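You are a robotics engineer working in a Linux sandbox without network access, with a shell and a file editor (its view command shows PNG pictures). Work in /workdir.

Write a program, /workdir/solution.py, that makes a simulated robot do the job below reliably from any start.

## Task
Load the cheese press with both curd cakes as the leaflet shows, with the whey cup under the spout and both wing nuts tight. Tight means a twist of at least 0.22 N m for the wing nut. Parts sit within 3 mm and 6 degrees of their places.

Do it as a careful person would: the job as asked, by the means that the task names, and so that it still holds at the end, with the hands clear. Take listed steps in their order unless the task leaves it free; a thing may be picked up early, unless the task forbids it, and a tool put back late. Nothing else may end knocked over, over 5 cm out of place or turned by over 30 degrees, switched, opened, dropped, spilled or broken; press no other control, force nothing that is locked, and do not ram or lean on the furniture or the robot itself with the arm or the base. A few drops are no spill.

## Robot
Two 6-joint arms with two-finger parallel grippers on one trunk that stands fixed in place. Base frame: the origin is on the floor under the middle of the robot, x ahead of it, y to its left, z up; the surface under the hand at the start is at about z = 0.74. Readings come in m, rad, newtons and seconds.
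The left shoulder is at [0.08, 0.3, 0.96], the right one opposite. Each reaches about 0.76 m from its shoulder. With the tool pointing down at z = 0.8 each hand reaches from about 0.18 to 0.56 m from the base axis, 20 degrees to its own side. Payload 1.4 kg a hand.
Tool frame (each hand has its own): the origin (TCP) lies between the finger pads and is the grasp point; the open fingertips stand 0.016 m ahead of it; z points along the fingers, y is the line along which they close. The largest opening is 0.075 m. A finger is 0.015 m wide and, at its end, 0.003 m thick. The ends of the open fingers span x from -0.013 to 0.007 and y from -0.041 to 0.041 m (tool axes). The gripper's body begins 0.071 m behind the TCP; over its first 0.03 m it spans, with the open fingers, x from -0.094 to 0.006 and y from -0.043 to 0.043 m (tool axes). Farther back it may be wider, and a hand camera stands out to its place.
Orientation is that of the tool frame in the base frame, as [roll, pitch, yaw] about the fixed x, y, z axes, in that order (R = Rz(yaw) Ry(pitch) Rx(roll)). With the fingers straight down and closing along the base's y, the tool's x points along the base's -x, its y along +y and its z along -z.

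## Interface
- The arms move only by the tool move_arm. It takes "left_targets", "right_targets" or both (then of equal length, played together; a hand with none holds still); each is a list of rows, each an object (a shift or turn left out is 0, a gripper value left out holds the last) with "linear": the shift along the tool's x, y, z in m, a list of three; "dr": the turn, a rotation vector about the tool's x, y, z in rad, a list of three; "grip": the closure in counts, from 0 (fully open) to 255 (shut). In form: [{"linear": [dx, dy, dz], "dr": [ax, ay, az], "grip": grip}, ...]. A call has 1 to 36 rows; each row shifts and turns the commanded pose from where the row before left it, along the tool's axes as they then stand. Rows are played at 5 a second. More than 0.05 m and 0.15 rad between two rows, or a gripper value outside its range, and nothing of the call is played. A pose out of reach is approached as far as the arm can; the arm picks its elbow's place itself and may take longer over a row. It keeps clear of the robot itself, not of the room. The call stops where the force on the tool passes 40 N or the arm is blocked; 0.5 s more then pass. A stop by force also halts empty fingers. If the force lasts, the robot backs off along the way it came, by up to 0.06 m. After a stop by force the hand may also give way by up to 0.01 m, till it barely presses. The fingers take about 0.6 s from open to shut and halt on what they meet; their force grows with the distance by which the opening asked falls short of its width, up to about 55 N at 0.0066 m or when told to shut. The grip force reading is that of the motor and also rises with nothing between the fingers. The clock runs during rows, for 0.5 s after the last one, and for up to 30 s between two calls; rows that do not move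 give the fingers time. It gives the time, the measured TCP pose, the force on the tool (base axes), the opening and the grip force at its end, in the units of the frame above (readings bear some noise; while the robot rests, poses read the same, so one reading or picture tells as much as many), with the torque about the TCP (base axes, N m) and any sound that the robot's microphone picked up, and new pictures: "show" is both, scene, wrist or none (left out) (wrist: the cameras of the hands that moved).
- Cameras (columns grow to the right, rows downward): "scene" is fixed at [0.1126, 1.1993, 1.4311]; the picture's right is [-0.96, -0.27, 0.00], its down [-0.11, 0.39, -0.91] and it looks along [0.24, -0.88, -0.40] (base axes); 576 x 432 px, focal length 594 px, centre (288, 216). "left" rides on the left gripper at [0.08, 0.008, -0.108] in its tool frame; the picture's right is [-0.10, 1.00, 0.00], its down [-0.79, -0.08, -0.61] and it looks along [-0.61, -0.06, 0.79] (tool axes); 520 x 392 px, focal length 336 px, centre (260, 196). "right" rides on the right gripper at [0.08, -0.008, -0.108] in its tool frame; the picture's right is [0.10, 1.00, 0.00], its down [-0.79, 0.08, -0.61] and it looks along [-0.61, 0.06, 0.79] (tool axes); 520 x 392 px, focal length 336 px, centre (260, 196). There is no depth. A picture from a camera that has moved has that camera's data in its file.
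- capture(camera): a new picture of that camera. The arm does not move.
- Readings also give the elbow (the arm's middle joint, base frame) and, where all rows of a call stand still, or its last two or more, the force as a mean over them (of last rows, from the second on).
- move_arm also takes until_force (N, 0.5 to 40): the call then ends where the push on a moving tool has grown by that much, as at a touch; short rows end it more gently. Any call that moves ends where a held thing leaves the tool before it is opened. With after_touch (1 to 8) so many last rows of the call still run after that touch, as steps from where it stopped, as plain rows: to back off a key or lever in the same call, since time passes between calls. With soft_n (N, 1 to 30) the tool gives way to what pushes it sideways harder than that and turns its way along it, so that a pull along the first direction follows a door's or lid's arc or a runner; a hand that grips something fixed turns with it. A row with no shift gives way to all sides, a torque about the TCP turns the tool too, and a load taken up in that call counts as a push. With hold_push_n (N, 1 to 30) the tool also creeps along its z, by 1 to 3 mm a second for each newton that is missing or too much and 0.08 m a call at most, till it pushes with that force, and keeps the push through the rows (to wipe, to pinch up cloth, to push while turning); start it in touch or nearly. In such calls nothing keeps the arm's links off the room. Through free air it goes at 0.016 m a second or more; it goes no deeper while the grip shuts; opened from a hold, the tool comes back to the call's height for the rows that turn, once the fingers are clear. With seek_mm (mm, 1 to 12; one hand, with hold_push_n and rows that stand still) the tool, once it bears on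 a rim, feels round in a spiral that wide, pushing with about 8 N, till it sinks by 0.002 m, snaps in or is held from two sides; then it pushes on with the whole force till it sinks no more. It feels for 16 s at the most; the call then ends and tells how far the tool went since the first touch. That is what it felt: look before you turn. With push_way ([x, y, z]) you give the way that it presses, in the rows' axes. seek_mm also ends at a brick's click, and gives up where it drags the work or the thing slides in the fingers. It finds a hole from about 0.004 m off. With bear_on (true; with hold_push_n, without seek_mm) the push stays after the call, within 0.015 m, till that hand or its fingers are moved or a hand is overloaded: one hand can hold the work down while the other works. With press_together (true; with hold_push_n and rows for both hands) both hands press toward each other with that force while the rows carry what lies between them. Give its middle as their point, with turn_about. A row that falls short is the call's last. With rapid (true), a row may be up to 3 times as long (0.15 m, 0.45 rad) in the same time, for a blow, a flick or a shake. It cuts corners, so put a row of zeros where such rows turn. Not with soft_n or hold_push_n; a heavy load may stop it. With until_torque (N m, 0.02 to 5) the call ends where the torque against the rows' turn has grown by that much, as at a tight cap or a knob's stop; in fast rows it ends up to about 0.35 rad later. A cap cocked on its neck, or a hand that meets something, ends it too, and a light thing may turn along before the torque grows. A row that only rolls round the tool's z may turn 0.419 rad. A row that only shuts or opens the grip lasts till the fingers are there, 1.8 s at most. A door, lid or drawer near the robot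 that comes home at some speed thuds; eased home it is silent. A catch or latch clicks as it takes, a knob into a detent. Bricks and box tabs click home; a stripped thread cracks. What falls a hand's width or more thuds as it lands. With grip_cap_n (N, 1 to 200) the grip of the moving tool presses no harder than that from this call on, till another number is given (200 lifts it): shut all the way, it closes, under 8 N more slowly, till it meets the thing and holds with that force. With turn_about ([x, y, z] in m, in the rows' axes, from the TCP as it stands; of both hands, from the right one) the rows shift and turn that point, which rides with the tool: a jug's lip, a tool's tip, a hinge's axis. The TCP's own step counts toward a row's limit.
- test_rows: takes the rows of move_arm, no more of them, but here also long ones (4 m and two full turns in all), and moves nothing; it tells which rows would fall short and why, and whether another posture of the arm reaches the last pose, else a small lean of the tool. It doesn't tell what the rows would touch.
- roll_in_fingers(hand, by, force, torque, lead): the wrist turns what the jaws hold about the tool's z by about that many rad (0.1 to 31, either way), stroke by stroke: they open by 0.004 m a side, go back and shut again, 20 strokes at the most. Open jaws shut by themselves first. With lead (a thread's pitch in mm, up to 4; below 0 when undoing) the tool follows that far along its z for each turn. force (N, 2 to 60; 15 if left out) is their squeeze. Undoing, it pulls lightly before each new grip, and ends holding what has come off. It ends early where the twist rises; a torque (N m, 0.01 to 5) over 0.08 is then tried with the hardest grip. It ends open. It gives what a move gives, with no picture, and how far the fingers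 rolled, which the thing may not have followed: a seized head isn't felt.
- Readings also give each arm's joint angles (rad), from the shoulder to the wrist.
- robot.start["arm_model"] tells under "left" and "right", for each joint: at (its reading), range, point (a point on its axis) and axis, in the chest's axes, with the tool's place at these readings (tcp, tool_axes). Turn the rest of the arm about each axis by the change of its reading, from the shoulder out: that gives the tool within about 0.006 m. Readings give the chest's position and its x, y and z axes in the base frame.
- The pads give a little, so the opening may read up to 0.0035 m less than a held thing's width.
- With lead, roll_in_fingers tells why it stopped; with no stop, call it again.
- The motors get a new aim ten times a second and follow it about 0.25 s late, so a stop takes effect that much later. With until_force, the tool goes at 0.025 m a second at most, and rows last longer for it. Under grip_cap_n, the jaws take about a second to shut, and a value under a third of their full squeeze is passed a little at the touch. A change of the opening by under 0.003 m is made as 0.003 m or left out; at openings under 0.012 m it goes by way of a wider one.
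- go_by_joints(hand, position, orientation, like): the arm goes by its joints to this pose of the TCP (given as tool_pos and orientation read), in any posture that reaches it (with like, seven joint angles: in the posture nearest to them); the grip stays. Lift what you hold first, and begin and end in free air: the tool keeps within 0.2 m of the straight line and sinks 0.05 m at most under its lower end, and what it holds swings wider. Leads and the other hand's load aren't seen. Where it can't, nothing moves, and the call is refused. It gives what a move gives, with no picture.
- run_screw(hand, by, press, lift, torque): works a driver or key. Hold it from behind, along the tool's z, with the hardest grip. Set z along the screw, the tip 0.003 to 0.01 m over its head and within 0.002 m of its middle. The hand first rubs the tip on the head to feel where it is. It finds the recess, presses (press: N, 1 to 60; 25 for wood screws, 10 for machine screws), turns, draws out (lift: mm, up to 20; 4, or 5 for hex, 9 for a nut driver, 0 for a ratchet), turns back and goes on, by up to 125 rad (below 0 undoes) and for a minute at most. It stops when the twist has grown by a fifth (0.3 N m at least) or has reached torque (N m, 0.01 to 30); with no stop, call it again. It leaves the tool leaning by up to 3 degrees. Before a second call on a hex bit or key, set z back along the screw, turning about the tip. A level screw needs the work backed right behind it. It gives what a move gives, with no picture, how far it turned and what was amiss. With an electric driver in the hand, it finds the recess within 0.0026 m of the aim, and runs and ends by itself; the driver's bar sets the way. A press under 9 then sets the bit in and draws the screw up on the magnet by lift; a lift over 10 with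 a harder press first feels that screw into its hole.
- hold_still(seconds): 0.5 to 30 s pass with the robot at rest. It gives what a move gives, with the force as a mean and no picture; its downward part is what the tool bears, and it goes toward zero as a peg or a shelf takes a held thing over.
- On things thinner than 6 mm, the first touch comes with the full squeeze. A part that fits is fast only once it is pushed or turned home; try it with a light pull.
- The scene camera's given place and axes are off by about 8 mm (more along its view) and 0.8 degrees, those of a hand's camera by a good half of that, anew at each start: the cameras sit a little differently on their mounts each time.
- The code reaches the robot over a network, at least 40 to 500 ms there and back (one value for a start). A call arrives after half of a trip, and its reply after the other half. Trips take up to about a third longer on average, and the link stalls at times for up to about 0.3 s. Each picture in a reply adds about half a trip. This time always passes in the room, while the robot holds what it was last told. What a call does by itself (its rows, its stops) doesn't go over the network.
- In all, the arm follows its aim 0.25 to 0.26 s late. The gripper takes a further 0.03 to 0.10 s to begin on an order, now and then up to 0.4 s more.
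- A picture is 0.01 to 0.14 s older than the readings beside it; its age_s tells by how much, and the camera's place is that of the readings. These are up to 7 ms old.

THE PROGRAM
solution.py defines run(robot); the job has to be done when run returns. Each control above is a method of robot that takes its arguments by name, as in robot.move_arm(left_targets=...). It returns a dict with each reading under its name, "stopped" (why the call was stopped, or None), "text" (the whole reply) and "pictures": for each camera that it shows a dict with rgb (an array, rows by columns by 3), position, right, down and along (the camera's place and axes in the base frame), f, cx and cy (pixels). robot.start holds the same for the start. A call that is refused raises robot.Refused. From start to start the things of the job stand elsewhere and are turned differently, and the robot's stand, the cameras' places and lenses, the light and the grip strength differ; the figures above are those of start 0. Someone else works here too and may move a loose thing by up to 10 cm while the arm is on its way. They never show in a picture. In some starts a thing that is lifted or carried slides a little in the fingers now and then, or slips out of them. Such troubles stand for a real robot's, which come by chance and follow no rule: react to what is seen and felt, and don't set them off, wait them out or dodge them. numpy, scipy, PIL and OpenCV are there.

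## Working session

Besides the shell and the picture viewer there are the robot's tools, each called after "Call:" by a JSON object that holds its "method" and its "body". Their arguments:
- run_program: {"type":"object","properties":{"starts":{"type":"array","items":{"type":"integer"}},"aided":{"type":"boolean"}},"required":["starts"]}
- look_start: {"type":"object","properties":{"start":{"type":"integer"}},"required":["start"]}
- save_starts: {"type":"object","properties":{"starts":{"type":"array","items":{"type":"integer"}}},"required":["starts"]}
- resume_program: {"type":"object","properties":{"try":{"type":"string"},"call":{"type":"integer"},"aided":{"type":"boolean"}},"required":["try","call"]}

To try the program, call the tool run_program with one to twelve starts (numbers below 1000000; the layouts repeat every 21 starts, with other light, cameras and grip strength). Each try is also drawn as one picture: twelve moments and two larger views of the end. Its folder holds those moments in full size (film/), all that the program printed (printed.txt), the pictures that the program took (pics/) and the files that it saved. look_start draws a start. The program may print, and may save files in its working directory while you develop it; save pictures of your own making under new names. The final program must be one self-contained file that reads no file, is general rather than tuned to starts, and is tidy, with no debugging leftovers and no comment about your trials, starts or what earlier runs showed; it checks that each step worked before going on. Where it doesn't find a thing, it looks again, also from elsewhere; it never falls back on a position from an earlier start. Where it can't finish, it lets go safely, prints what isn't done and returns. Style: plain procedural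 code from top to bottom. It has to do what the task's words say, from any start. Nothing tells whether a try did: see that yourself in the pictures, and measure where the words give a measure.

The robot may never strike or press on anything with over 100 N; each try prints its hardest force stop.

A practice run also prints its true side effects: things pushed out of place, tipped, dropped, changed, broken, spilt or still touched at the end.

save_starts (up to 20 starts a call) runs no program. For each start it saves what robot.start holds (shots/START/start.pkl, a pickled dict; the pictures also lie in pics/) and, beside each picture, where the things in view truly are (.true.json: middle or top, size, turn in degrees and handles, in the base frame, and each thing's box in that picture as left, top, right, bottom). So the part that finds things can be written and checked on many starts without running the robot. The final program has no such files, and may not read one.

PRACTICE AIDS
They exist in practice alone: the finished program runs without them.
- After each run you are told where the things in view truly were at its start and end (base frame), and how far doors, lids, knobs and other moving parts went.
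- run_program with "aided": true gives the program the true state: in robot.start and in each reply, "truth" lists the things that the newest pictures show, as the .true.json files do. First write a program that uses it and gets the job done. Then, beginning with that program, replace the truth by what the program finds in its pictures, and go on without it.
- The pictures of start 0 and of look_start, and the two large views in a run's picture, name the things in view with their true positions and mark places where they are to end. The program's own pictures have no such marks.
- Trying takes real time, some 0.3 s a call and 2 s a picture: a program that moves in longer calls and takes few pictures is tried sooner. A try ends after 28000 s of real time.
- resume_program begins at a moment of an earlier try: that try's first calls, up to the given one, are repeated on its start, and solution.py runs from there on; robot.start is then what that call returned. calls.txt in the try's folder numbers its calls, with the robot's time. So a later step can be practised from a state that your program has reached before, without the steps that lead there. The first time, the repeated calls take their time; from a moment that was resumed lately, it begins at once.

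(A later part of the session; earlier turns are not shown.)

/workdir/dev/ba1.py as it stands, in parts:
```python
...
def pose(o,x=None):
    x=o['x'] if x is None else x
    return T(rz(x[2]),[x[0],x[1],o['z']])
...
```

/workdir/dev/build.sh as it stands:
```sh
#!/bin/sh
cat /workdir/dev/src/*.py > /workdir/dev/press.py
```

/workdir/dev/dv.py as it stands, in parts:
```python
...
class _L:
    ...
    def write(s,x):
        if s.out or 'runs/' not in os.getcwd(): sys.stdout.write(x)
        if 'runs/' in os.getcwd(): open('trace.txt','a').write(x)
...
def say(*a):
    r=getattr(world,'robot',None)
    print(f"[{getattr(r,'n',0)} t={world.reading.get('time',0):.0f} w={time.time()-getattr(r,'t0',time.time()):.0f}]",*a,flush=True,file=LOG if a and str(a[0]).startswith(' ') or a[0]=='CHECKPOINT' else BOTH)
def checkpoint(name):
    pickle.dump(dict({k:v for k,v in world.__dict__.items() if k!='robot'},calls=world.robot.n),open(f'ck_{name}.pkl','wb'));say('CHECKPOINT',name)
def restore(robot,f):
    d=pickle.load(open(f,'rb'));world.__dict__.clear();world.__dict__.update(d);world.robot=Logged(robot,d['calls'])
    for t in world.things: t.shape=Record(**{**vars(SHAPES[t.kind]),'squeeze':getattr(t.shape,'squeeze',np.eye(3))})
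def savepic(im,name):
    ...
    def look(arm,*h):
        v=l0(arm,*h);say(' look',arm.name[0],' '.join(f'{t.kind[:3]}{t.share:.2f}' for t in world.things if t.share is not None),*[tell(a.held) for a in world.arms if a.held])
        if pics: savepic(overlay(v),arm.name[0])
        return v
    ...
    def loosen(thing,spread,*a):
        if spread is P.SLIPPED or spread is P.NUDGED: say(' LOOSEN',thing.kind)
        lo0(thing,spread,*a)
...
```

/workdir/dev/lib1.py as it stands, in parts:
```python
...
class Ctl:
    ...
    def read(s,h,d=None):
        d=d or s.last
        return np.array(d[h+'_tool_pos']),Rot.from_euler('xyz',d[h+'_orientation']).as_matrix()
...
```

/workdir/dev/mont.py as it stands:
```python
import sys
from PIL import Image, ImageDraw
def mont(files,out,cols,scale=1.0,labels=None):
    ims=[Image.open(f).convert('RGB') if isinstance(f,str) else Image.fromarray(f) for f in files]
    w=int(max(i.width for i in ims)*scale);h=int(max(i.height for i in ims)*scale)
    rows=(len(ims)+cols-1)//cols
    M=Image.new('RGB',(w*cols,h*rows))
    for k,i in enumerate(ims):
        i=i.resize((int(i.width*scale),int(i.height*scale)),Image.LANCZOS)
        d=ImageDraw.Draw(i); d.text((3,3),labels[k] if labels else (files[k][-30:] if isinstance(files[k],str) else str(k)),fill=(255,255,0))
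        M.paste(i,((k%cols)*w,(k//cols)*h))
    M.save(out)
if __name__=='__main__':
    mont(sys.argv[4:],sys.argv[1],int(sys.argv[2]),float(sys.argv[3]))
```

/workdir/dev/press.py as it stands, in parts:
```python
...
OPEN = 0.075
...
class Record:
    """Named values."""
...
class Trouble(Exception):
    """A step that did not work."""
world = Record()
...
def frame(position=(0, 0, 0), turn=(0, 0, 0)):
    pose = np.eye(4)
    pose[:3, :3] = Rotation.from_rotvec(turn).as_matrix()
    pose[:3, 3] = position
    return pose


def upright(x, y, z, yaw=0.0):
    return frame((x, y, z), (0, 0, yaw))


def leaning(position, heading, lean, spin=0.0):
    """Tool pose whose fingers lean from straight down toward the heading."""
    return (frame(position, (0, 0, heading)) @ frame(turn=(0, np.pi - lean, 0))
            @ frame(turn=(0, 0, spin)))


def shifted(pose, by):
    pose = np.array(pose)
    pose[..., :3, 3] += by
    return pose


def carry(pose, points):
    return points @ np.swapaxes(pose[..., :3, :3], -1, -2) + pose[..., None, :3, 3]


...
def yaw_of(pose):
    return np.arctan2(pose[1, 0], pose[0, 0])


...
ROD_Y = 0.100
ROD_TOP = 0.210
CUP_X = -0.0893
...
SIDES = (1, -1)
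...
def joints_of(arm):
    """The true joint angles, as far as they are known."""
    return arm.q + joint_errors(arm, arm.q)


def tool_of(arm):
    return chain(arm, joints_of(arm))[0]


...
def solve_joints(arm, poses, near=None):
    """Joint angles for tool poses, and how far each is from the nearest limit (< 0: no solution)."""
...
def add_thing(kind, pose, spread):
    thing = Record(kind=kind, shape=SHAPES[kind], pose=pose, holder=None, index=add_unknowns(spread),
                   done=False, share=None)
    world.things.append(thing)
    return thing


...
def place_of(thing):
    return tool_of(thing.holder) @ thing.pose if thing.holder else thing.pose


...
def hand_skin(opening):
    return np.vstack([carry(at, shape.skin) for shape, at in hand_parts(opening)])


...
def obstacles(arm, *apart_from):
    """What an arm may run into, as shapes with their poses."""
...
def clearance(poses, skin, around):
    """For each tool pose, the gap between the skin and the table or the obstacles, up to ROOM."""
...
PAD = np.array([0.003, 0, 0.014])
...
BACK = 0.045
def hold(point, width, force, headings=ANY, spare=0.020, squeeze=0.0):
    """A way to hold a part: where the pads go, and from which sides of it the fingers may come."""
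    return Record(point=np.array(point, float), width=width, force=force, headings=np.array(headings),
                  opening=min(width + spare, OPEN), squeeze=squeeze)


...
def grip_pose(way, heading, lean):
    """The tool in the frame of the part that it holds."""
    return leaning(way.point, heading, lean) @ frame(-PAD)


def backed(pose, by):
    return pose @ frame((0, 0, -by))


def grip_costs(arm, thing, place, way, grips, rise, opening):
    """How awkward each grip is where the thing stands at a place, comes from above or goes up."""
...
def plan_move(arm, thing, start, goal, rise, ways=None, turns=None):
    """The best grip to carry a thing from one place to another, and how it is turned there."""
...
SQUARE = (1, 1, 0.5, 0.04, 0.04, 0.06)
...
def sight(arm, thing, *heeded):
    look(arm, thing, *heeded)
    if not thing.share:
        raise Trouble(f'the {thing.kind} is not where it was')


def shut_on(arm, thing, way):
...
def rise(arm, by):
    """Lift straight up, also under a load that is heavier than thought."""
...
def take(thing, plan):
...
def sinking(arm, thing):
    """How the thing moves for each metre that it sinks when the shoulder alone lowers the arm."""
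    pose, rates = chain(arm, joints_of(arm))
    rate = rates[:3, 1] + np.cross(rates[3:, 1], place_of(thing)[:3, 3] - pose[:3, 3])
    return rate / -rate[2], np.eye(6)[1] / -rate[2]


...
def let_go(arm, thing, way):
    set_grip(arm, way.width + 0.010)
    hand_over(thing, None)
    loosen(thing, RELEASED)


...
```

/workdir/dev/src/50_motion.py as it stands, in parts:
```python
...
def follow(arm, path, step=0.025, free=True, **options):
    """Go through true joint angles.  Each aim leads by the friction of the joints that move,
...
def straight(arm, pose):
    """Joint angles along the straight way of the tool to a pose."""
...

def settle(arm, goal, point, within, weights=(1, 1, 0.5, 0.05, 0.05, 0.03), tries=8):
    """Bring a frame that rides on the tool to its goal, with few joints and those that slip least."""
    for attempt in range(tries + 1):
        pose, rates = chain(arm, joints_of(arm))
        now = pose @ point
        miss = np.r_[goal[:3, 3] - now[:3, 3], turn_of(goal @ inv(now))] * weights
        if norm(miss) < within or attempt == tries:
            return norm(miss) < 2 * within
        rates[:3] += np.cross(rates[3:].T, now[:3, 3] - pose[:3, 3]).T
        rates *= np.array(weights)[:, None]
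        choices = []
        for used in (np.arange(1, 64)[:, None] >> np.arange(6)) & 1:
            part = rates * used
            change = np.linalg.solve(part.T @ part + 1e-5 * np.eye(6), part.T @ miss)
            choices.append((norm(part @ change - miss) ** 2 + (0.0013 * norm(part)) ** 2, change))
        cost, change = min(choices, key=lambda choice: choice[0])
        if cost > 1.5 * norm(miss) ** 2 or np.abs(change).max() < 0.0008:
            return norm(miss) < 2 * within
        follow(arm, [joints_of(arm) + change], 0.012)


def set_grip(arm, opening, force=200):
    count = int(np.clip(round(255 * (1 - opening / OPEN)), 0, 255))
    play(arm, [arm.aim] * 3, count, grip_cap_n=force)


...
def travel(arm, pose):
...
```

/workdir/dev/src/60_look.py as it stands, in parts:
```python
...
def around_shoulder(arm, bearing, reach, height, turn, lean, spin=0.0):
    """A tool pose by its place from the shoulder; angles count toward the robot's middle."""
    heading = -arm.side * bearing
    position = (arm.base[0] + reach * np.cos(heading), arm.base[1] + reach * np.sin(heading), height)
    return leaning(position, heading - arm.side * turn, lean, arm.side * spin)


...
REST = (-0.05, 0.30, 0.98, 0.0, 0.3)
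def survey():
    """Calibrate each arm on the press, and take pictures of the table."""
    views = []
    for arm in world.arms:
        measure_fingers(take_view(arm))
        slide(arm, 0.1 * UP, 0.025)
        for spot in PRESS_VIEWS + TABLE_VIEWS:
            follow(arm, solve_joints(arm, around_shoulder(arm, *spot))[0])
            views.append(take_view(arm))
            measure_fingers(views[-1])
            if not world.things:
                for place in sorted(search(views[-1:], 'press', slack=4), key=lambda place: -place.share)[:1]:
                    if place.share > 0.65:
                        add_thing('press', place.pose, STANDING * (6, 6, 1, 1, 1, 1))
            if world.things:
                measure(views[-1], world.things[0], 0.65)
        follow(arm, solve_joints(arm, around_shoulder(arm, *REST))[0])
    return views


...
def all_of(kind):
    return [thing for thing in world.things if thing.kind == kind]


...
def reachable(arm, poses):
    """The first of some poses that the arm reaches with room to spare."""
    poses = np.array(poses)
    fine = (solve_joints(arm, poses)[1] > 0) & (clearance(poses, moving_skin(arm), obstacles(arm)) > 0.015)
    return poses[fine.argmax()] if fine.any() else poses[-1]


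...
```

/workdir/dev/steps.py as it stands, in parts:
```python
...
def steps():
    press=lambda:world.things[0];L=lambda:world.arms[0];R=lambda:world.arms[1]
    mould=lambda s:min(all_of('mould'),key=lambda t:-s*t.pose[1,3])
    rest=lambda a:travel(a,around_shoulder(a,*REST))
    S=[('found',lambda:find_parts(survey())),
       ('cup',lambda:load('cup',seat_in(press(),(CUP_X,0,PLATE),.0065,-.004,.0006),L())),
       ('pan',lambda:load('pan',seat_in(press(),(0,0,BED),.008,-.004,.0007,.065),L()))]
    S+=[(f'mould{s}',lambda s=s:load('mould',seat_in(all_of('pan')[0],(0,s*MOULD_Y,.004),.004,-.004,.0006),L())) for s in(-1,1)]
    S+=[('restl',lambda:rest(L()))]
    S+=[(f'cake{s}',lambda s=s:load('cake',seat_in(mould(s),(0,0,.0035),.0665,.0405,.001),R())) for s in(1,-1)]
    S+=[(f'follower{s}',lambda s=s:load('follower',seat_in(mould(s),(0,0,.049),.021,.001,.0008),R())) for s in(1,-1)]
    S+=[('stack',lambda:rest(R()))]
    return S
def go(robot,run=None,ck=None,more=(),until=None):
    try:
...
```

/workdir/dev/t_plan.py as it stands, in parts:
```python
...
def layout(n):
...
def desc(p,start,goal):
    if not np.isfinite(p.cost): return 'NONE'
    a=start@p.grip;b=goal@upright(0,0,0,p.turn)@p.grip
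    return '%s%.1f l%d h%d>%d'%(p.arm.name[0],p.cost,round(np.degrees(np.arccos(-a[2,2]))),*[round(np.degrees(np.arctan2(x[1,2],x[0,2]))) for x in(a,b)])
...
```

```bash
cd /workdir/runs; grep -n CHECKPOINT 017_start*/trace.txt | grep stack; sed -n '/CHECKPOINT restl/,/CHECKPOINT cake-1/p' 017_start2/trace.txt | cut -c1-220
```

```text
017_start0/trace.txt:201:[319 t=626 w=624] CHECKPOINT stack
017_start2/trace.txt:221:[316 t=629 w=630] CHECKPOINT stack
017_start3/trace.txt:197:[287 t=520 w=538] CHECKPOINT stack
[159 t=321 w=342] CHECKPOINT restl
[160 t=324 w=346]  grip (0.071,) -> 0.0711 0.0
[162 t=328 w=349]  look r pre0.83 boa0.00 cak0.00 cak0.00 mou0.73 fol0.67 cup0.00
[163 t=330 w=350]  grip (0.075,) -> 0.075 0.2
[166 t=337 w=355]  look r pre0.89 cak0.73 mou0.86 fol0.98 fol0.97 bar0.98 pan0.00
[166 t=337 w=355]  search cake [(0.22, 0.02, [369, -343]), (0.24, 0.02, [485, -87]), (0.18, 0.02, [373, -206]), (0.08, 0.01, [368, -176])]
[166 t=337 w=356]  search cake [(0.63, 0.4, [458, -221]), (0.66, 0.24, [457, -221]), (0.63, 0.13, [457, -221]), (0.63, 0.1, [457, -221])]
[167 t=342 w=360]  grip (0.071,) -> 0.0711 0.1
[169 t=345 w=363]  look r pre0.81 boa0.00 cak0.00 cak0.00 mou0.79 fol0.00 fol0.00 cup0.00
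[170 t=347 w=364]  grip (0.075,) -> 0.075 0.1
[173 t=354 w=369]  look r pre0.88 cak0.76 fol0.96 fol0.76 bar0.96
[173 t=354 w=370]  search cake [(0.24, 0.02, [369, -344]), (0.19, 0.02, [372, -206]), (0.17, 0.01, [519, -295]), (0.1, 0.01, [489, -90])]
[173 t=354 w=370]  search cake [(0.64, 0.41, [458, -220]), (0.64, 0.23, [457, -221]), (0.63, 0.12, [457, -221]), (0.63, 0.1, [457, -220])]
[175 t=358 w=373]  look r pre0.91 cak0.00 mou0.84 fol0.95 fol0.93 bar0.80 cup0.00
[175 t=358 w=374]  search cake [(0.24, 0.02, [555, -89]), (0.29, 0.02, [503, -99]), (0.18, 0.02, [544, -89]), (0.21, 0.02, [485, -87])]
[175 t=358 w=374]  search cake [(0.57, 0.38, [457, -218]), (0.6, 0.16, [456, -219]), (0.56, 0.12, [456, -219]), (0.54, 0.09, [457, -218])]
[177 t=363 w=378]  look r pre0.71 boa0.00 cak0.00 fol0.00 bar0.00 pan0.00 nut0.90
[177 t=363 w=379]  search cake [(0.28, 0.03, [555, -90]), (0.22, 0.03, [532, -436]), (0.21, 0.02, [491, -92]), (0.13, 0.01, [501, -93])]
[177 t=363 w=380]  search cake [(0.56, 0.37, [457, -220]), (0.59, 0.14, [456, -220]), (0.43, 0.1, [456, -220]), (0.55, 0.09, [457, -219])]
[179 t=368 w=383]  look r pre0.90 cak0.73 cak0.00 fol0.87 bar1.00 cup0.00
[179 t=368 w=384]  search cake [(0.16, 0.02, [529, -439]), (0.16, 0.01, [366, -465]), (0.11, 0.01, [359, -454]), (0.1, 0.01, [523, -429])]
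[179 t=368 w=386]  search cake [(0.65, 0.42, [457, -220]), (0.65, 0.19, [456, -220]), (0.69, 0.14, [457, -220]), (0.62, 0.11, [457, -220])]
[180 t=375 w=391]  grip (0.071,) -> 0.0711 0.0
[182 t=378 w=394]  look r pre0.84 boa0.00 cak0.62 cak0.00 mou0.68 fol0.00 fol0.00 pan0.66 cup0.00
[184 t=381 w=396]  look r pre0.73 boa0.70 cak0.58 cak0.00 fol0.00 fol0.00 pan0.00
[186 t=385 w=399]  LOOSEN cake
[186 t=385 w=399]  look r pre0.76 cak0.59 cak0.00 fol0.00 fol0.00
[188 t=388 w=402]  settle True 2 calls [-0.8 -0.3 -0.1] [2. 3. 9.]
[189 t=391 w=404]  grip (0.049999999999999996, 3) -> 0.049 0.3
[190 t=393 w=405]  grip (0, 3) -> 0.0455 2.6
[192 t=395 w=408]  look r pre0.68 boa0.69 cak0.53 cak0.00 fol0.77 fol0.74 pan0.74 cup0.00 cake est [ 456.6 -213.3  798.1] yaw -0.3 tilt 1.0 | true [ 454. -222.  799.] yaw -81.0 tilt 0
[194 t=401 w=415]  LOOSEN cake
[194 t=401 w=416]  look r pre0.86 cak0.89 mou0.62 cake est [532.7  87.4 918.2] yaw -18.1 tilt 1.3 | true [533.  85. 918.] yaw -101.0 tilt 1
[194 t=401 w=416]  settle False 0 calls [-5.5 -4.8 16.8] [ -3. -23.  37.]
[198 t=409 w=423]  settle False 4 calls [3.3 2.7 7.4] [ 16. -12.   7.]
[199 t=409 w=424]  look r pre0.00 cak0.88 mou0.62 cake est [541.5  94.8 909.2] yaw -19.4 tilt 1.3 | true [542.  93. 909.] yaw -103.0 tilt 2
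[199 t=409 w=424]  settle False 0 calls [3.1 3.1 7.8] [ 18. -13.  15.]
[203 t=416 w=430]  settle True 4 calls [-0.7 -0.3 -0.3] [ 5.  2. 16.]
[204 t=416 w=431]  look r pre0.81 cak0.87 mou0.00 mou0.62 cake est [537.6  91.8 900.8] yaw -18.5 tilt 0.4 | true [538.  89. 900.] yaw -103.0 tilt 1
[204 t=416 w=431]  settle True 0 calls [-1.2 -0.4 -0.7] [ 5.  4. 29.]
[206 t=420 w=437]  look r pre0.90 cak0.83 mou0.70 mou0.68 pan0.00 cake est [540.8  91.2 877.6] yaw -19.8 tilt 0.6 | true [542.  88. 877.] yaw -104.0 tilt 1
[207 t=422 w=439]  grip (0.061,) -> 0.0605 0.0
[209 t=425 w=441]  LOOSEN mould
[209 t=425 w=441]  look r pre0.76 mou0.76 mou0.69
[209 t=425 w=441] DONE cake est [540.7  91.2 832.8] yaw -19.8 tilt 0.6 | true [537.  88. 832.] yaw -104.0 tilt 0
[209 t=425 w=441] CHECKPOINT cake1
[210 t=428 w=444]  grip (0.071,) -> 0.0706 0.1
[212 t=433 w=448]  look r pre0.78 cak0.00 mou0.71 mou0.95 fol0.00 pan0.67 cup0.00
[213 t=435 w=449]  grip (0.075,) -> 0.0745 0.0
[216 t=441 w=454]  look r pre0.90 cak0.81 fol0.96 bar0.98 cup0.00
[216 t=441 w=455]  search cake [(0.12, 0.01, [342, -186]), (0.11, 0.01, [360, -127]), (0.11, 0.01, [331, -178]), (0.1, 0.01, [342, -197])]
[216 t=441 w=455]  search cake [(0.66, 0.43, [443, -138]), (0.65, 0.23, [442, -139]), (0.67, 0.13, [443, -138]), (0.6, 0.12, [444, -137])]
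[217 t=445 w=458]  grip (0.071,) -> 0.0706 0.0
[219 t=449 w=461]  look r pre0.82 cak0.00 mou0.83 mou0.82 fol0.69 cup0.00
[220 t=451 w=462]  grip (0.075,) -> 0.0745 0.0
[223 t=457 w=467]  look r pre0.91 cak0.84 fol0.91 bar0.96 cup0.00
[223 t=457 w=467]  search cake [(0.16, 0.01, [360, -126]), (0.12, 0.01, [340, -189]), (0.05, 0.0, [328, -174]), (0.03, 0.0, [325, -145])]
[223 t=457 w=468]  search cake [(0.68, 0.44, [443, -138]), (0.68, 0.24, [442, -138]), (0.68, 0.15, [443, -138]), (0.67, 0.12, [444, -137])]
[224 t=461 w=471]  grip (0.071,) -> 0.0706 0.0
[226 t=464 w=474]  look r pre0.81 cak0.00 mou0.86 mou0.83 fol0.73 fol0.73 cup0.00
[227 t=466 w=475]  grip (0.075,) -> 0.0745 0.2
[230 t=473 w=479]  look r pre0.92 cak0.77 fol0.94 bar0.97 cup0.00
[230 t=473 w=480]  search cake [(0.18, 0.01, [359, -125]), (0.16, 0.01, [342, -189]), (0.11, 0.01, [329, -174]), (0.08, 0.01, [326, -147])]
[230 t=473 w=480]  search cake [(0.64, 0.41, [443, -138]), (0.66, 0.23, [442, -139]), (0.65, 0.15, [443, -138]), (0.65, 0.12, [444, -137])]
[231 t=477 w=483]  grip (0.071,) -> 0.0706 0.1
[233 t=480 w=486]  look r pre0.83 boa1.00 cak0.71 mou0.87 fol0.94 fol0.76 bar0.99 pan0.67 nut0.79
[235 t=484 w=489]  LOOSEN cake
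[235 t=484 w=489]  look r pre0.72 boa0.66 cak0.61 mou0.00 fol0.72 bar0.96 pan0.73 nut0.75
[237 t=487 w=492]  LOOSEN cake
[237 t=487 w=492]  look r pre0.65 cak0.86 mou0.67 fol0.84 fol0.91 bar0.97 nut0.73
[240 t=492 w=495]  settle True 3 calls [-0.3  0.4  0. ] [ 8. 12.  9.]
[241 t=495 w=496]  grip (0.049999999999999996, 3) -> 0.0488 1.3
[242 t=497 w=498]  grip (0, 3) -> 0.0435 4.8
[244 t=499 w=501]  look r pre0.76 boa0.76 cak0.85 fol0.71 bar0.91 nut0.71 cake est [ 442.9 -139.   800.2] yaw -1.5 tilt 0.4 | true [ 442. -141.  799.] yaw -81.0 tilt 0
[246 t=504 w=507]  LOOSEN mould
[246 t=504 w=507]  look r pre0.58 cak1.00 cak0.88 mou0.66 cake est [538.   15.4 917.6] yaw 9.5 tilt 0.4 | true [537.  14. 917.] yaw -69.0 tilt 0
[246 t=504 w=507]  settle False 0 calls [-1.7  3.8 15.6] [ 6. -2.  8.]
[250 t=511 w=513]  settle False 4 calls [-2.6 -2.1 -1.6] [ -7.  12. -46.]
[251 t=511 w=514]  look r pre0.74 cak0.94 cak0.88 mou0.73 fol0.00 pan0.83 cake est [537.4  10.  900.3] yaw 6.2 tilt 0.8 | true [536.   9. 899.] yaw -72.0 tilt 1
[251 t=511 w=514]  settle False 0 calls [-3.2 -1.8 -1.7] [ -6.  13. -51.]
[255 t=518 w=520]  settle True 4 calls [ 0.3  0.2 -1.5] [ -3.   4. -50.]
[256 t=518 w=520]  look r pre0.71 cak0.94 cak0.91 mou0.69 mou0.00 pan0.72 cake est [540.8  12.1 900.8] yaw 5.9 tilt 0.2 | true [540.  11. 900.] yaw -72.0 tilt 0
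[256 t=518 w=520]  settle True 0 calls [ 0.4  0.5 -1.2] [ -1.   3. -58.]
[258 t=523 w=525]  look r pre0.83 cak0.89 mou0.00 fol0.00 pan0.00 cake est [542.5  12.7 879. ] yaw 8.7 tilt 0.8 | true [540.  12. 878.] yaw -69.0 tilt 1
[259 t=525 w=527]  grip (0.061,) -> 0.0605 0.1
[261 t=528 w=530]  LOOSEN mould
[261 t=528 w=530]  look r pre0.77 mou0.75 mou0.75 fol0.95
[261 t=528 w=530] DONE cake est [542.7  13.1 832.8] yaw 8.7 tilt 0.9 | true [536.  11. 832.] yaw -69.0 tilt 0
[261 t=528 w=530] CHECKPOINT cake-1
```

```bash
cd /workdir/runs/017_start2/ov; python3 /workdir/dev/mont.py /workdir/dev/m.png 2 0.8 0162_r.jpg 0166_r.jpg 0184_r.jpg 0212_r.jpg
```

```text
(no output)
```

View /workdir/dev/m.png

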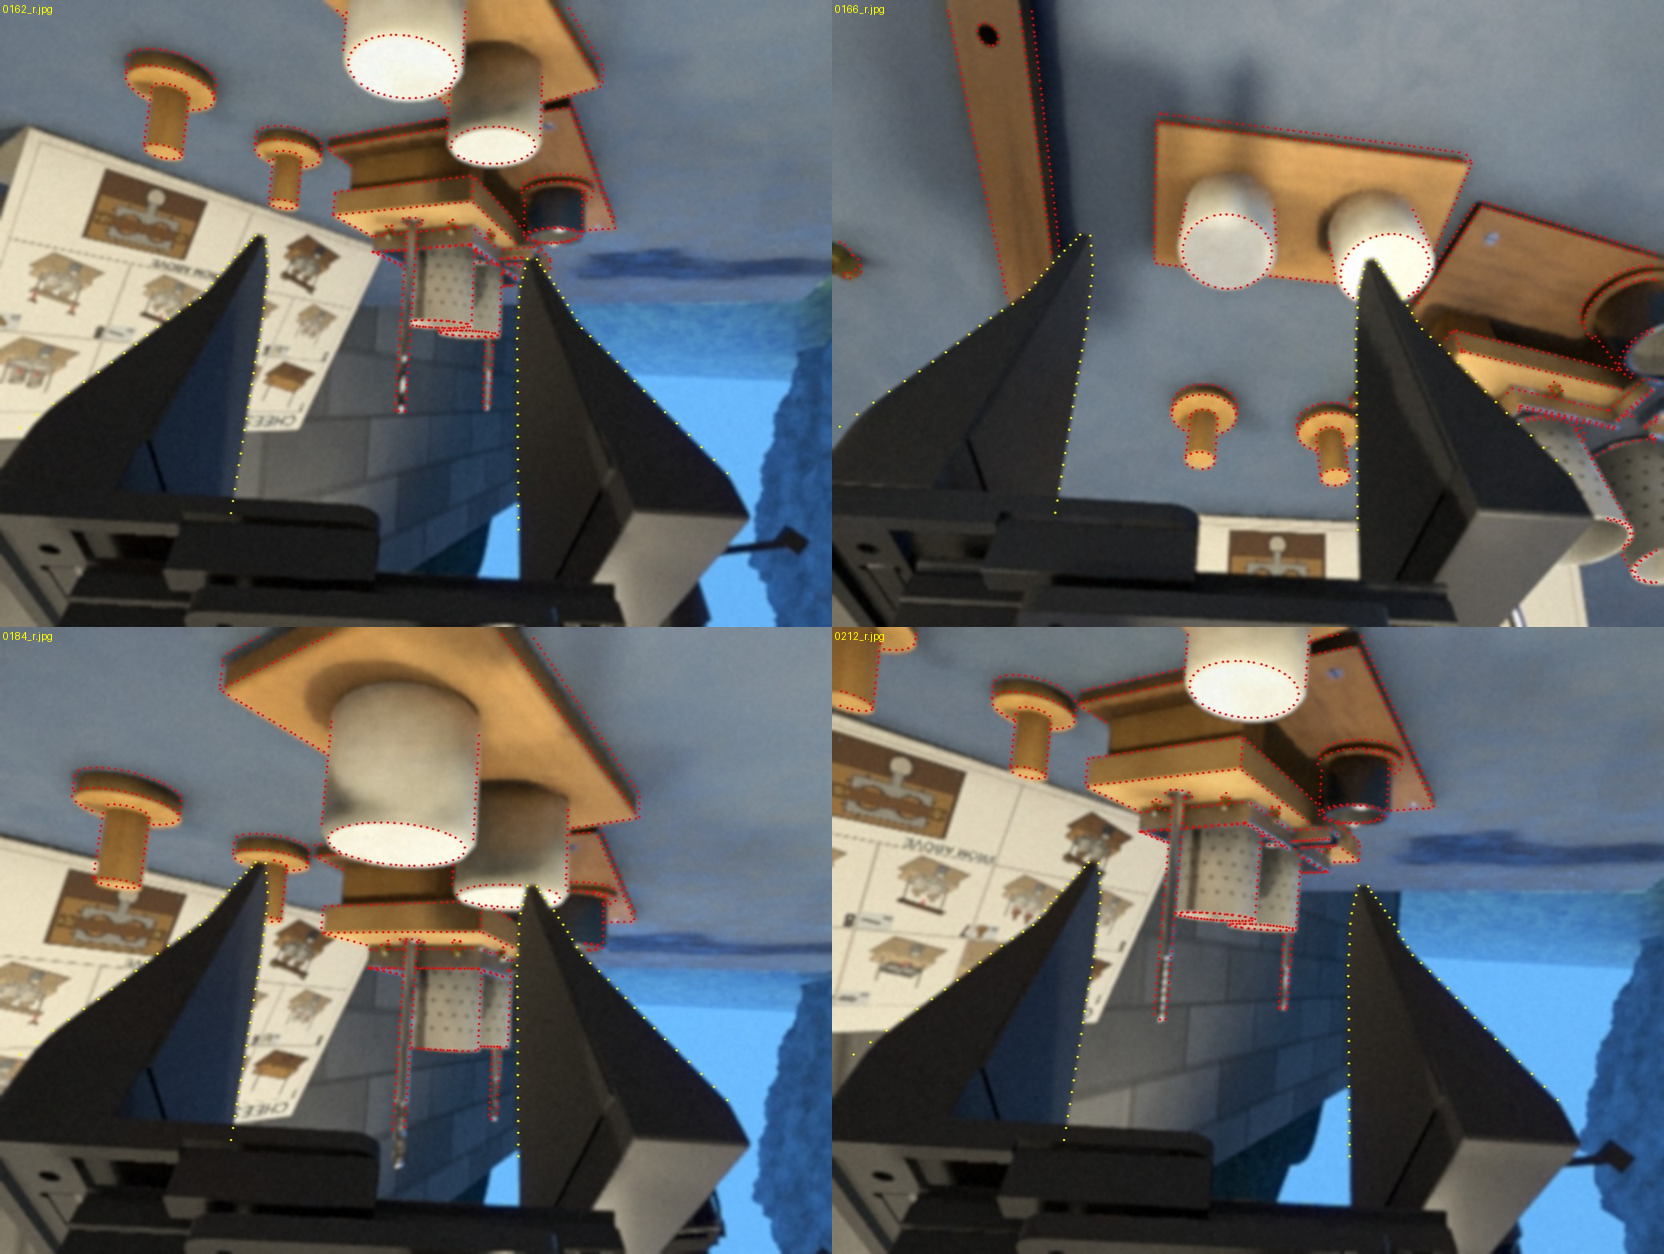

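```bash
cd /workdir/dev; cat > t_bar.py <<'E'
from t_plan import *
def flat_grip(side,along=0.078):
    # bar frame: x toward the taker's end
    return leaning((along,-side*0.004,0.008),-side*np.pi/2,np.pi/2,side*np.pi/2*SP)@frame(-PAD)
for n in (0,2,14):
    layout(n);L,R=world.arms;pr=world.things[0].pose
    for SP in(1,-1):
        g=flat_grip(1)
        for z in(.952,.909):
            tool=pr@upright(0,0,z-TABLE,np.pi/2)@g
            q,room=solve_joints(L,tool);print(n,SP,z,'cam',carry(tool,np.array([[.08,0,-.108]]))[0],q[0],room)
SP=1
layout(0);L,R=world.arms
for SP in(1,-1):
  g=flat_grip(1);res=[]
  for x in(.3,.34,.38,.42):
    for y in(-.12,-.08,-.04,0):
        for z in(.92,.98):
            for h in(45,60,75,90):
                m=upright(x,y,z,np.radians(h))
                a=solve_joints(L,[m@g,backed(m@g,.05)])[1].min()
                b=[solve_joints(R,m@grip_pose(HOLDS['bar'][0],0,l))[1][0] for l in np.radians([20,35,50])]
                res.append((min(a,min(b)),x,y,z,h,a,np.round(b,2)))
  for r in sorted(res,key=lambda r:-r[0])[:8]: print(SP,r)
E
python3 t_bar.py
```

```text
0 1 0.952 cam [0.42 0.15 0.96] [ 0.73  0.67  2.1  -1.2   2.3  -1.57] [0.28]
0 1 0.909 cam [0.42 0.15 0.92] [ 0.73  0.82  2.08 -1.33  2.3  -1.57] [0.15]
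0 -1 0.952 cam [0.42 0.   0.96] [ 0.53  0.55  2.35 -1.34  2.1   1.57] [0.14]
0 -1 0.909 cam [0.42 0.   0.92] [ 0.53  0.73  2.34 -1.5   2.1   1.57] [-0.02]
2 1 0.952 cam [0.42 0.21 0.96] [ 0.63  0.6   2.25 -1.28  2.2  -1.57] [0.2]
2 1 0.909 cam [0.42 0.21 0.92] [ 0.63  0.76  2.23 -1.42  2.2  -1.57] [0.05]
2 -1 0.952 cam [0.42 0.05 0.96] [ 0.39  0.51  2.45 -1.39  1.96  1.57] [0.08]
2 -1 0.909 cam [0.42 0.05 0.92] [ 0.39  0.7   2.44 -1.54  1.96  1.57] [-1.]
14 1 0.952 cam [0.47 0.15 0.96] [ 0.65  0.77  1.89 -1.09  2.22 -1.57] [0.39]
14 1 0.909 cam [0.47 0.15 0.92] [ 0.65  0.9   1.88 -1.2   2.22 -1.57] [0.27]
14 -1 0.952 cam [0.47 0.   0.96] [ 0.46  0.65  2.14 -1.22  2.03  1.57] [0.25]
14 -1 0.909 cam [0.47 0.   0.92] [ 0.46  0.8   2.12 -1.36  2.03  1.57] [0.12]
1 (np.float64(0.2549360313181062), 0.38, -0.12, 0.98, 75, np.float64(0.2549360313181062), array([0.26, 0.43, 0.59]))
1 (np.float64(0.23429635088869288), 0.34, -0.12, 0.98, 75, np.float64(0.23429635088869288), array([0.29, 0.44, 0.58]))
1 (np.float64(0.22287648553235), 0.3, -0.12, 0.98, 75, np.float64(0.22287648553235), array([0.29, 0.43, 0.55]))
1 (np.float64(0.22269013621671735), 0.42, -0.12, 0.98, 60, np.float64(0.22269013621671735), array([0.32, 0.59, 0.83]))
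1 (np.float64(0.21861907077407744), 0.42, -0.12, 0.98, 75, np.float64(0.28457660722278116), array([0.22, 0.4 , 0.58]))
1 (np.float64(0.21305197665645165), 0.42, -0.08, 0.98, 75, np.float64(0.21305197665645165), array([0.23, 0.47, 0.71]))
1 (np.float64(0.20906056252920707), 0.42, -0.12, 0.98, 45, np.float64(0.20906056252920707), array([0.39, 0.71, 0.81]))
1 (np.float64(0.20189032492245157), 0.42, -0.12, 0.92, 90, np.float64(0.20189032492245157), array([0.33, 0.4 , 0.43]))
-1 (np.float64(0.22864706268537188), 0.42, -0.12, 0.98, 45, np.float64(0.22864706268537188), array([0.39, 0.71, 0.81]))
-1 (np.float64(0.19357236049057042), 0.42, -0.08, 0.98, 45, np.float64(0.19357236049057042), array([0.39, 0.74, 0.84]))
-1 (np.float64(0.16761242099452917), 0.42, -0.04, 0.98, 45, np.float64(0.16761242099452917), array([0.37, 0.75, 0.89]))
-1 (np.float64(0.1664145401602138), 0.38, -0.12, 0.98, 45, np.float64(0.1664145401602138), array([0.41, 0.7 , 0.71]))
-1 (np.float64(0.1652703892021899), 0.42, -0.12, 0.98, 60, np.float64(0.1652703892021899), array([0.32, 0.59, 0.83]))
-1 (np.float64(0.1575137597157848), 0.42, -0.12, 0.98, 75, np.float64(0.1575137597157848), array([0.22, 0.4 , 0.58]))
-1 (np.float64(0.1513747708959015), 0.38, -0.12, 0.98, 90, np.float64(0.17942803006216584), array([0.15, 0.22, 0.24]))
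-1 (np.float64(0.1509293234871874), 0.42, 0, 0.98, 45, np.float64(0.1509293234871874), array([0.34, 0.75, 0.96]))
```

```bash
cd /workdir/dev; python3 - <<'E'
s=open('src/50_motion.py').read()
s=s.replace("weights=(1, 1, 0.5, 0.05, 0.05, 0.03), tries=8):","weights, tries, free=True):").replace("follow(arm, [joints_of(arm) + change], 0.012)","follow(arm, [joints_of(arm) + change], 0.012, free)")
open('src/50_motion.py','w').write(s)
E
cat > src/84_bar.py <<'E'
# ---------------------------------------------------------------- the bar

FLAT = hold((0.078, 0, 0.008), 0.016, 200, spare=0.026)
BAR_REST = 0.169
HANDED = np.array([0.001, 0.001, 0.001, 0.03, 0.03, 0.03])


def other_than(arm):
    return world.arms[arm is world.arms[0]]


def rod_frame(side, height, yaw=0.0):
    return world.press.pose @ upright(0, side * ROD_Y, height, yaw)


def plan_bar(bar, giver):
    """One hand lifts the bar by its sides.  No arm reaches over the rods with that grip,
    so the other hand takes it over in the air, by its top and bottom."""
    taker = other_than(giver)
    side = taker.side
    grips = np.array([leaning(FLAT.point + (0, -0.004 * side, 0), side * (skew - np.pi / 2), np.pi / 2, side * np.pi / 2)
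                      @ frame(-PAD) for skew in np.radians([-25, -15, -5, 5])])
    seat = world.press.pose @ upright(0, 0, BAR_REST, side * np.pi / 2)
    seated = grip_costs(taker, bar, seat, FLAT, grips, 0.05, FLAT.width + 0.010)
    meetings = [upright(x, side * y, 1.0, side * yaw) for x in (0.36, 0.41) for y in (-0.13, -0.08) for yaw in (0.9, 1.2)]
    costs = np.array([seated + grip_costs(taker, bar, meeting, FLAT, grips, 0, FLAT.opening) for meeting in meetings])
    meeting, grip = np.unravel_index(costs.argmin(), costs.shape)
    plan = plan_move(giver, bar, bar.pose, meetings[meeting], 0, turns=(0, np.pi))
    plan.cost += costs.min()
    plan.flip = upright(0, 0, 0, plan.turn)
    plan.meeting, plan.second = meetings[meeting] @ plan.flip, plan.flip @ grips[grip]
    return plan


def pass_bar(bar, plan):
    giver, taker = plan.arm, other_than(plan.arm)
    travel(giver, plan.meeting @ inv(bar.pose))
    sight(giver, bar)
    set_grip(taker, FLAT.opening)
    travel(taker, backed(place_of(bar) @ plan.second, 0.06))
    sight(taker, bar)
    settle(taker, backed(place_of(bar) @ plan.second, 0.04), np.eye(4), 0.002, SQUARE, 3)
    follow(taker, straight(taker, place_of(bar) @ plan.second), 0.012)
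    sight(giver, bar)
    sight(taker, bar)
    settle(taker, place_of(bar) @ plan.second @ frame(PAD), frame(PAD), 0.0012, (1, 1, 1, 0.06, 0.06, 0.04), 5)
    shut_on(taker, bar, hold(carry(plan.flip, FLAT.point[None])[0], FLAT.width, FLAT.force))
    loosen(bar, HANDED, inv(bar.pose))
    set_grip(giver, OPEN)
    follow(giver, straight(giver, backed(tool_of(giver), BACK)), 0.012)
    sight(giver, bar)
    sight(taker, bar)


def watch_rod(arm, side):
    """Hold the camera near the top of a rod."""
    top = rod_frame(side, ROD_TOP)[:3, 3]
    travel(arm, reachable(arm, [leaning(top + (-away * np.cos(heading), -away * np.sin(heading), 0.05), heading, lean)
                                for heading in -arm.side * np.radians([70, 60, 50, 40]) for lean in (0.6, 0.75)
                                for away in (0.06, 0.09)]))


def thread_bar(bar, flip):
    """Slip the near hole over its rod with the far end a little raised, then the far one."""
    arm, press = bar.holder, world.press
    watcher, side = other_than(arm), arm.side
    near, far = flip @ frame((ROD_Y, 0, 0)), flip @ frame((-ROD_Y, 0, 0))

    def over(rod, height, slope):
        return rod_frame(rod, ROD_TOP + height, side * np.pi / 2) @ frame(turn=(0, slope, 0))

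    def height_of(hole):
        return (inv(press.pose) @ place_of(bar) @ hole)[2, 3] - ROD_TOP

    def see():
        look(watcher, bar)
        look(arm, bar)

    travel(watcher, around_shoulder(watcher, *REST))
    travel(arm, over(side, 0.018, 0.035) @ inv(bar.pose @ near))
    watch_rod(watcher, -side)
    for attempt in range(5):
        for _ in range(5):
            see()
            goal = shifted(over(side, 0, 0.035), -0.0025 * sinking(arm, bar)[0])
            if settle(arm, goal, bar.pose @ near, 0.0004, (1, 1, 0.4, 0.06, 0.015, 0.05), 0):
                break
            settle(arm, goal, bar.pose @ near, 0.0005, (1, 1, 0.4, 0.06, 0.015, 0.05), 4)
        follow(arm, [joints_of(arm) + sinking(arm, bar)[1] * (height_of(near) + 0.005)], 0.004, free=False)
        see()
        say(' near', height_of(near), height_of(far))
        if height_of(near) < -0.0025:
            break
        rise(arm, 0.008)
    else:
        raise Trouble('the bar does not go over the first rod')
    for attempt in range(5):
        for _ in range(4):
            goal = over(-side, 0.002, 0.035)
            if settle(arm, goal, bar.pose @ far, 0.0005, (1, 0.3, 0.3, 0.05, 0.015, 0.15), 0):
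                break
            settle(arm, goal, bar.pose @ far, 0.0005, (1, 0.3, 0.3, 0.05, 0.015, 0.15), 3, False)
            see()
        follow(arm, straight(arm, over(side, -0.007, -0.005) @ inv(bar.pose @ near)), 0.002, free=False)
        see()
        say(' far', height_of(near), height_of(far))
        if height_of(far) < -0.003:
            break
        follow(arm, straight(arm, over(side, -0.005, 0.04) @ inv(bar.pose @ near)), 0.004, free=False)
        see()
    else:
        raise Trouble('the bar does not go over the second rod')
    follow(arm, straight(arm, over(side, BAR_REST - ROD_TOP - 0.001, 0) @ inv(bar.pose @ near)), 0.004, free=False)
    see()
    say(' down', height_of(near), height_of(far))
    let_go(arm, bar, FLAT)
    follow(arm, straight(arm, backed(tool_of(arm), BACK)), 0.012, free=False)
    see()


def load_bar():
    bar = all_of('bar')[0]
    plan = plan_bar(bar, world.arms[1])
    say('plan', plan.cost, plan.meeting[:3, 3], yaw_of(plan.meeting))
    take(bar, plan)
    pass_bar(bar, plan)
    checkpoint('passed')
    thread_bar(bar, plan.flip)
    return bar


E
python3 - <<'E'
s=open('/workdir/dev/dv.py').read()
s=s.replace("    for t in world.things: t.shape=Record(","    world.press=world.things[0]\n    for t in world.things: t.shape=Record(")
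s+="\nP.say,P.checkpoint,P.tell=say,checkpoint,tell\n"
open('/workdir/dev/dv.py','w').write(s)
s=open('/workdir/dev/src/60_look.py').read()
s=s.replace("add_thing('press', place.pose","world.press = add_thing('press', place.pose")
open('/workdir/dev/src/60_look.py','w').write(s)
s=open('/workdir/dev/t_plan.py').read()
s=s.replace("    add_thing('press'","    world.press=add_thing('press'")
open('/workdir/dev/t_plan.py','w').write(s)
s=open('/workdir/dev/steps.py').read()
s=s.replace("    return S\n","    S+=[('bar',load_bar),('restb',lambda:(rest(R()),rest(L())))]\n    return S\n")
open('/workdir/dev/steps.py','w').write(s)
E
sh build.sh; cat > t_bar.py <<'E'
from t_plan import *
def stacked(n):
    layout(n);pr=world.press.pose
    for k,ps in dict(cup=[(CUP_X,0,.01)],pan=[(0,0,.062)],mould=[(0,s*.04,.066) for s in SIDES],cake=[(0,s*.04,.0695) for s in SIDES],follower=[(0,s*.04,.115) for s in SIDES]).items():
        for t,p in zip(all_of(k),ps): t.pose=pr@frame(p)
if __name__=='__main__':
  for n in range(21):
    stacked(n);t0=time.time();bar=all_of('bar')[0];p=plan_bar(bar,world.arms[1]);print(n,desc(p,bar.pose,p.meeting@inv(p.flip)),p.meeting[:2,3],round(yaw_of(p.meeting),2),np.degrees(np.arctan2(p.second[1,2],p.second[0,2])).round(),round(time.time()-t0,1))
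E
python3 t_bar.py
```

```text
0 r4.2 l30 h-9>69 [ 0.41 -0.13] 1.2 -85.0 0.3
1 r4.4 l35 h10>69 [ 0.41 -0.13] 1.2 -85.0 0.2
2 NONE [ 0.36 -0.13] 0.9 -115.0 0.2
3 r4.2 l35 h-2>69 [ 0.41 -0.13] 1.2 -85.0 0.2
4 NONE [ 0.36 -0.13] 0.9 -115.0 0.2
5 r4.2 l30 h-9>69 [ 0.41 -0.13] 1.2 -85.0 0.3
6 r4.6 l25 h6>69 [ 0.41 -0.13] 1.2 -85.0 0.2
7 r4.3 l35 h3>69 [ 0.41 -0.13] 1.2 -85.0 0.3
8 r4.2 l35 h-1>69 [ 0.41 -0.13] 1.2 -85.0 0.3
9 r4.3 l35 h8>69 [ 0.41 -0.13] 1.2 -85.0 0.3
10 NONE [ 0.36 -0.13] 0.9 -115.0 0.2
11 r4.3 l30 h-5>69 [ 0.41 -0.13] 1.2 -85.0 0.3
12 r4.2 l35 h0>69 [ 0.41 -0.13] 1.2 -85.0 0.3
13 r4.3 l35 h-8>69 [ 0.41 -0.13] 1.2 -85.0 0.3
14 r3.8 l30 h5>69 [ 0.41 -0.13] 1.2 -95.0 0.3
15 r4.2 l35 h2>69 [ 0.41 -0.13] 1.2 -85.0 0.3
16 r4.4 l30 h0>69 [ 0.41 -0.13] 1.2 -85.0 0.2
17 r4.2 l35 h-3>69 [ 0.41 -0.13] 1.2 -85.0 0.3
18 NONE [ 0.36 -0.13] 0.9 -115.0 0.2
19 r4.2 l35 h6>69 [ 0.41 -0.13] 1.2 -85.0 0.3
20 r4.3 l35 h0>69 [ 0.41 -0.13] 1.2 -85.0 0.3
```

```bash
cd /workdir/dev; cat > t1.py <<'E'
from t_bar import *
for n in(2,0):
  stacked(n);L,R=world.arms;print(L.limits)
  seat=world.press.pose@upright(0,0,BAR_REST,np.pi/2)
  for skew in(-25,-10,0,10,20,30,40):
    g=leaning(FLAT.point+(0,-.004,0),np.radians(skew)-np.pi/2,np.pi/2,np.pi/2)@frame(-PAD)
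    P_=np.array([seat@g,backed(seat@g,.03),backed(seat@g,.045),shifted(seat@g,.05*UP)])
    q,room=solve_joints(L,P_);print(n,skew,room,q[0],clearance(P_,hand_skin(.026),obstacles(L,all_of('bar')[0]))*1e3)
E
python3 t1.py
```

```text
[[-2.58 -1.54  0.03 -1.54  0.03 -2.06]
 [ 3.02  2.06  3.05  1.54  3.11  2.06]]
2 -25 [-1.   -1.   -1.    0.12] [ 0.44  0.7   2.42 -1.54  1.57 -1.57] [10.76 17.38 29.83 11.  ]
2 -10 [-0.02 -1.   -1.    0.17] [ 0.56  0.73  2.33 -1.49  1.96 -1.57] [12.85 23.04 30.   13.42]
2 0 [ 0.05 -0.02 -0.06  0.22] [ 0.63  0.76  2.23 -1.42  2.2  -1.57] [ 8.68 26.61 30.   14.55]
2 10 [0.13 0.08 0.05 0.29] [ 0.68  0.81  2.1  -1.34  2.42 -1.57] [ 3.14 23.09 30.   15.  ]
2 20 [0.22 0.18 0.16 0.37] [ 0.7   0.87  1.95 -1.25  2.62 -1.57] [-2.95 17.24 27.25 14.9 ]
2 30 [0.24 0.17 0.14 0.24] [ 0.72  0.94  1.78 -1.15  2.81 -1.57] [-7.85 10.62 20.72 11.12]
2 40 [ 0.06  0.   -0.03  0.06] [ 0.72  1.02  1.6  -1.04  2.98 -1.57] [-8.69 -0.07 14.07 10.  ]
[[-2.58 -1.54  0.03 -1.54  0.03 -2.06]
 [ 3.02  2.06  3.05  1.54  3.11  2.06]]
0 -25 [-0.01 -1.   -1.    0.18] [ 0.56  0.74  2.32 -1.48  1.7  -1.57] [10.76 17.38 29.83 11.  ]
0 -10 [ 0.07 -0.01 -0.04  0.24] [ 0.68  0.78  2.2  -1.4   2.07 -1.57] [12.85 23.04 30.   13.42]
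0 0 [0.15 0.08 0.05 0.3 ] [ 0.73  0.82  2.08 -1.33  2.3  -1.57] [ 8.68 26.61 30.   14.55]
0 10 [0.23 0.18 0.16 0.37] [ 0.77  0.87  1.94 -1.24  2.51 -1.57] [ 3.14 23.09 30.   15.  ]
0 20 [0.33 0.28 0.25 0.34] [ 0.79  0.94  1.77 -1.14  2.71 -1.57] [-2.95 17.24 27.25 14.9 ]
0 30 [0.16 0.1  0.07 0.16] [ 0.79  1.02  1.58 -1.04  2.89 -1.57] [-7.85 10.62 20.72 11.12]
0 40 [-0.01 -1.   -1.   -0.01] [ 0.79  1.12  1.37 -0.92  3.06 -1.57] [-8.69 -0.07 14.07 10.  ]
```

```bash
cd /workdir/dev; python3 - <<'E'
s=open('src/84_bar.py').read()
s=s.replace("FLAT = hold((0.078,","FLAT = hold((0.080,")
s=s.replace("""leaning(FLAT.point + (0, -0.004 * side, 0), side * (skew - np.pi / 2), np.pi / 2, side * np.pi / 2)
                      @ frame(-PAD) for skew in np.radians([-25, -15, -5, 5])])""","""leaning(FLAT.point + (0.02 * skew, -0.003 * side, 0), side * (skew - np.pi / 2), np.pi / 2,
                              side * np.pi / 2) @ frame(-PAD) for skew in np.radians([-5, 5, 12])])""")
open('src/84_bar.py','w').write(s)
E
sh build.sh; python3 t_bar.py | head -5; cat > ../solution.py <<'E'
import sys; sys.path.insert(0,'/workdir/dev')
from steps import *
def run(robot): go(robot,'017_start3','stack')
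E
```

```text
0 r4.0 l30 h-9>69 [ 0.41 -0.13] 1.2 -85.0 0.2
1 r4.2 l35 h10>69 [ 0.41 -0.13] 1.2 -85.0 0.2
2 r4.8 l30 h9>69 [ 0.41 -0.13] 1.2 -78.0 0.2
3 r4.0 l35 h-2>69 [ 0.41 -0.13] 1.2 -85.0 0.2
4 r4.8 l35 h-2>69 [ 0.41 -0.13] 1.2 -78.0 0.2
```

Call:
{"method": "resume_program", "body": {"try": "017_start3", "call": 287, "aided": true}}

```text
start 3: the program ran to its end; ended at 616 s after 58 calls; force stops 0; side effects: none; picture: runs/018_start3/film.png
truly, at the start (base frame, m): whey pan middle [0.557, 0.231, 0.749], turned -91.0 degrees; cheese mould middle [0.333, 0.226, 0.775], turned -74.0 degrees; curd cake middle [0.367, -0.18, 0.774], turned -84.0 degrees; wooden follower middle [0.509, -0.181, 0.767], turned -89.0 degrees; cheese mould middle [0.449, 0.21, 0.775], turned -91.0 degrees; curd cake middle [0.377, -0.263, 0.774], turned -84.0 degrees; wooden follower middle [0.614, -0.313, 0.767], turned -98.0 degrees; pressure bar middle [0.543, -0.384, 0.748], turned -2.0 degrees; whey cup middle [0.54, 0.435, 0.762], turned -80.0 degrees; wing nut middle [0.389, -0.479, 0.751], turned -80.0 degrees; wing nut middle [0.638, -0.464, 0.751], turned -77.0 degrees; curd board middle [0.372, -0.222, 0.746], turned -84.0 degrees
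truly, at the end (base frame, m): whey pan middle [0.523, 0.0, 0.811], turned -91.0 degrees; cheese mould middle [0.538, 0.04, 0.841], turned -5.0 degrees; wooden follower middle [0.537, -0.04, 0.882], turned -140.0 degrees; cheese mould middle [0.537, -0.04, 0.841], turned -82.0 degrees; wooden follower middle [0.538, 0.04, 0.882], turned -48.0 degrees; pressure bar middle [0.537, -0.001, 0.917], turned 90.0 degrees; whey cup middle [0.447, 0.0, 0.772], turned -66.0 degrees; wing nut middle [0.638, -0.464, 0.751], turned -77.0 degrees; curd board middle [0.372, -0.222, 0.746], turned -84.0 degrees
[287 t=520 w=0] plan 3.9004495853922294 [ 0.41 -0.13  1.  ] 1.2
[343 t=604 w=97] DONE bar est [531.7  -2.3 917.8] yaw 90.0 tilt 0.8 | true [537.  -1. 917.] yaw 90.0 tilt 0
```

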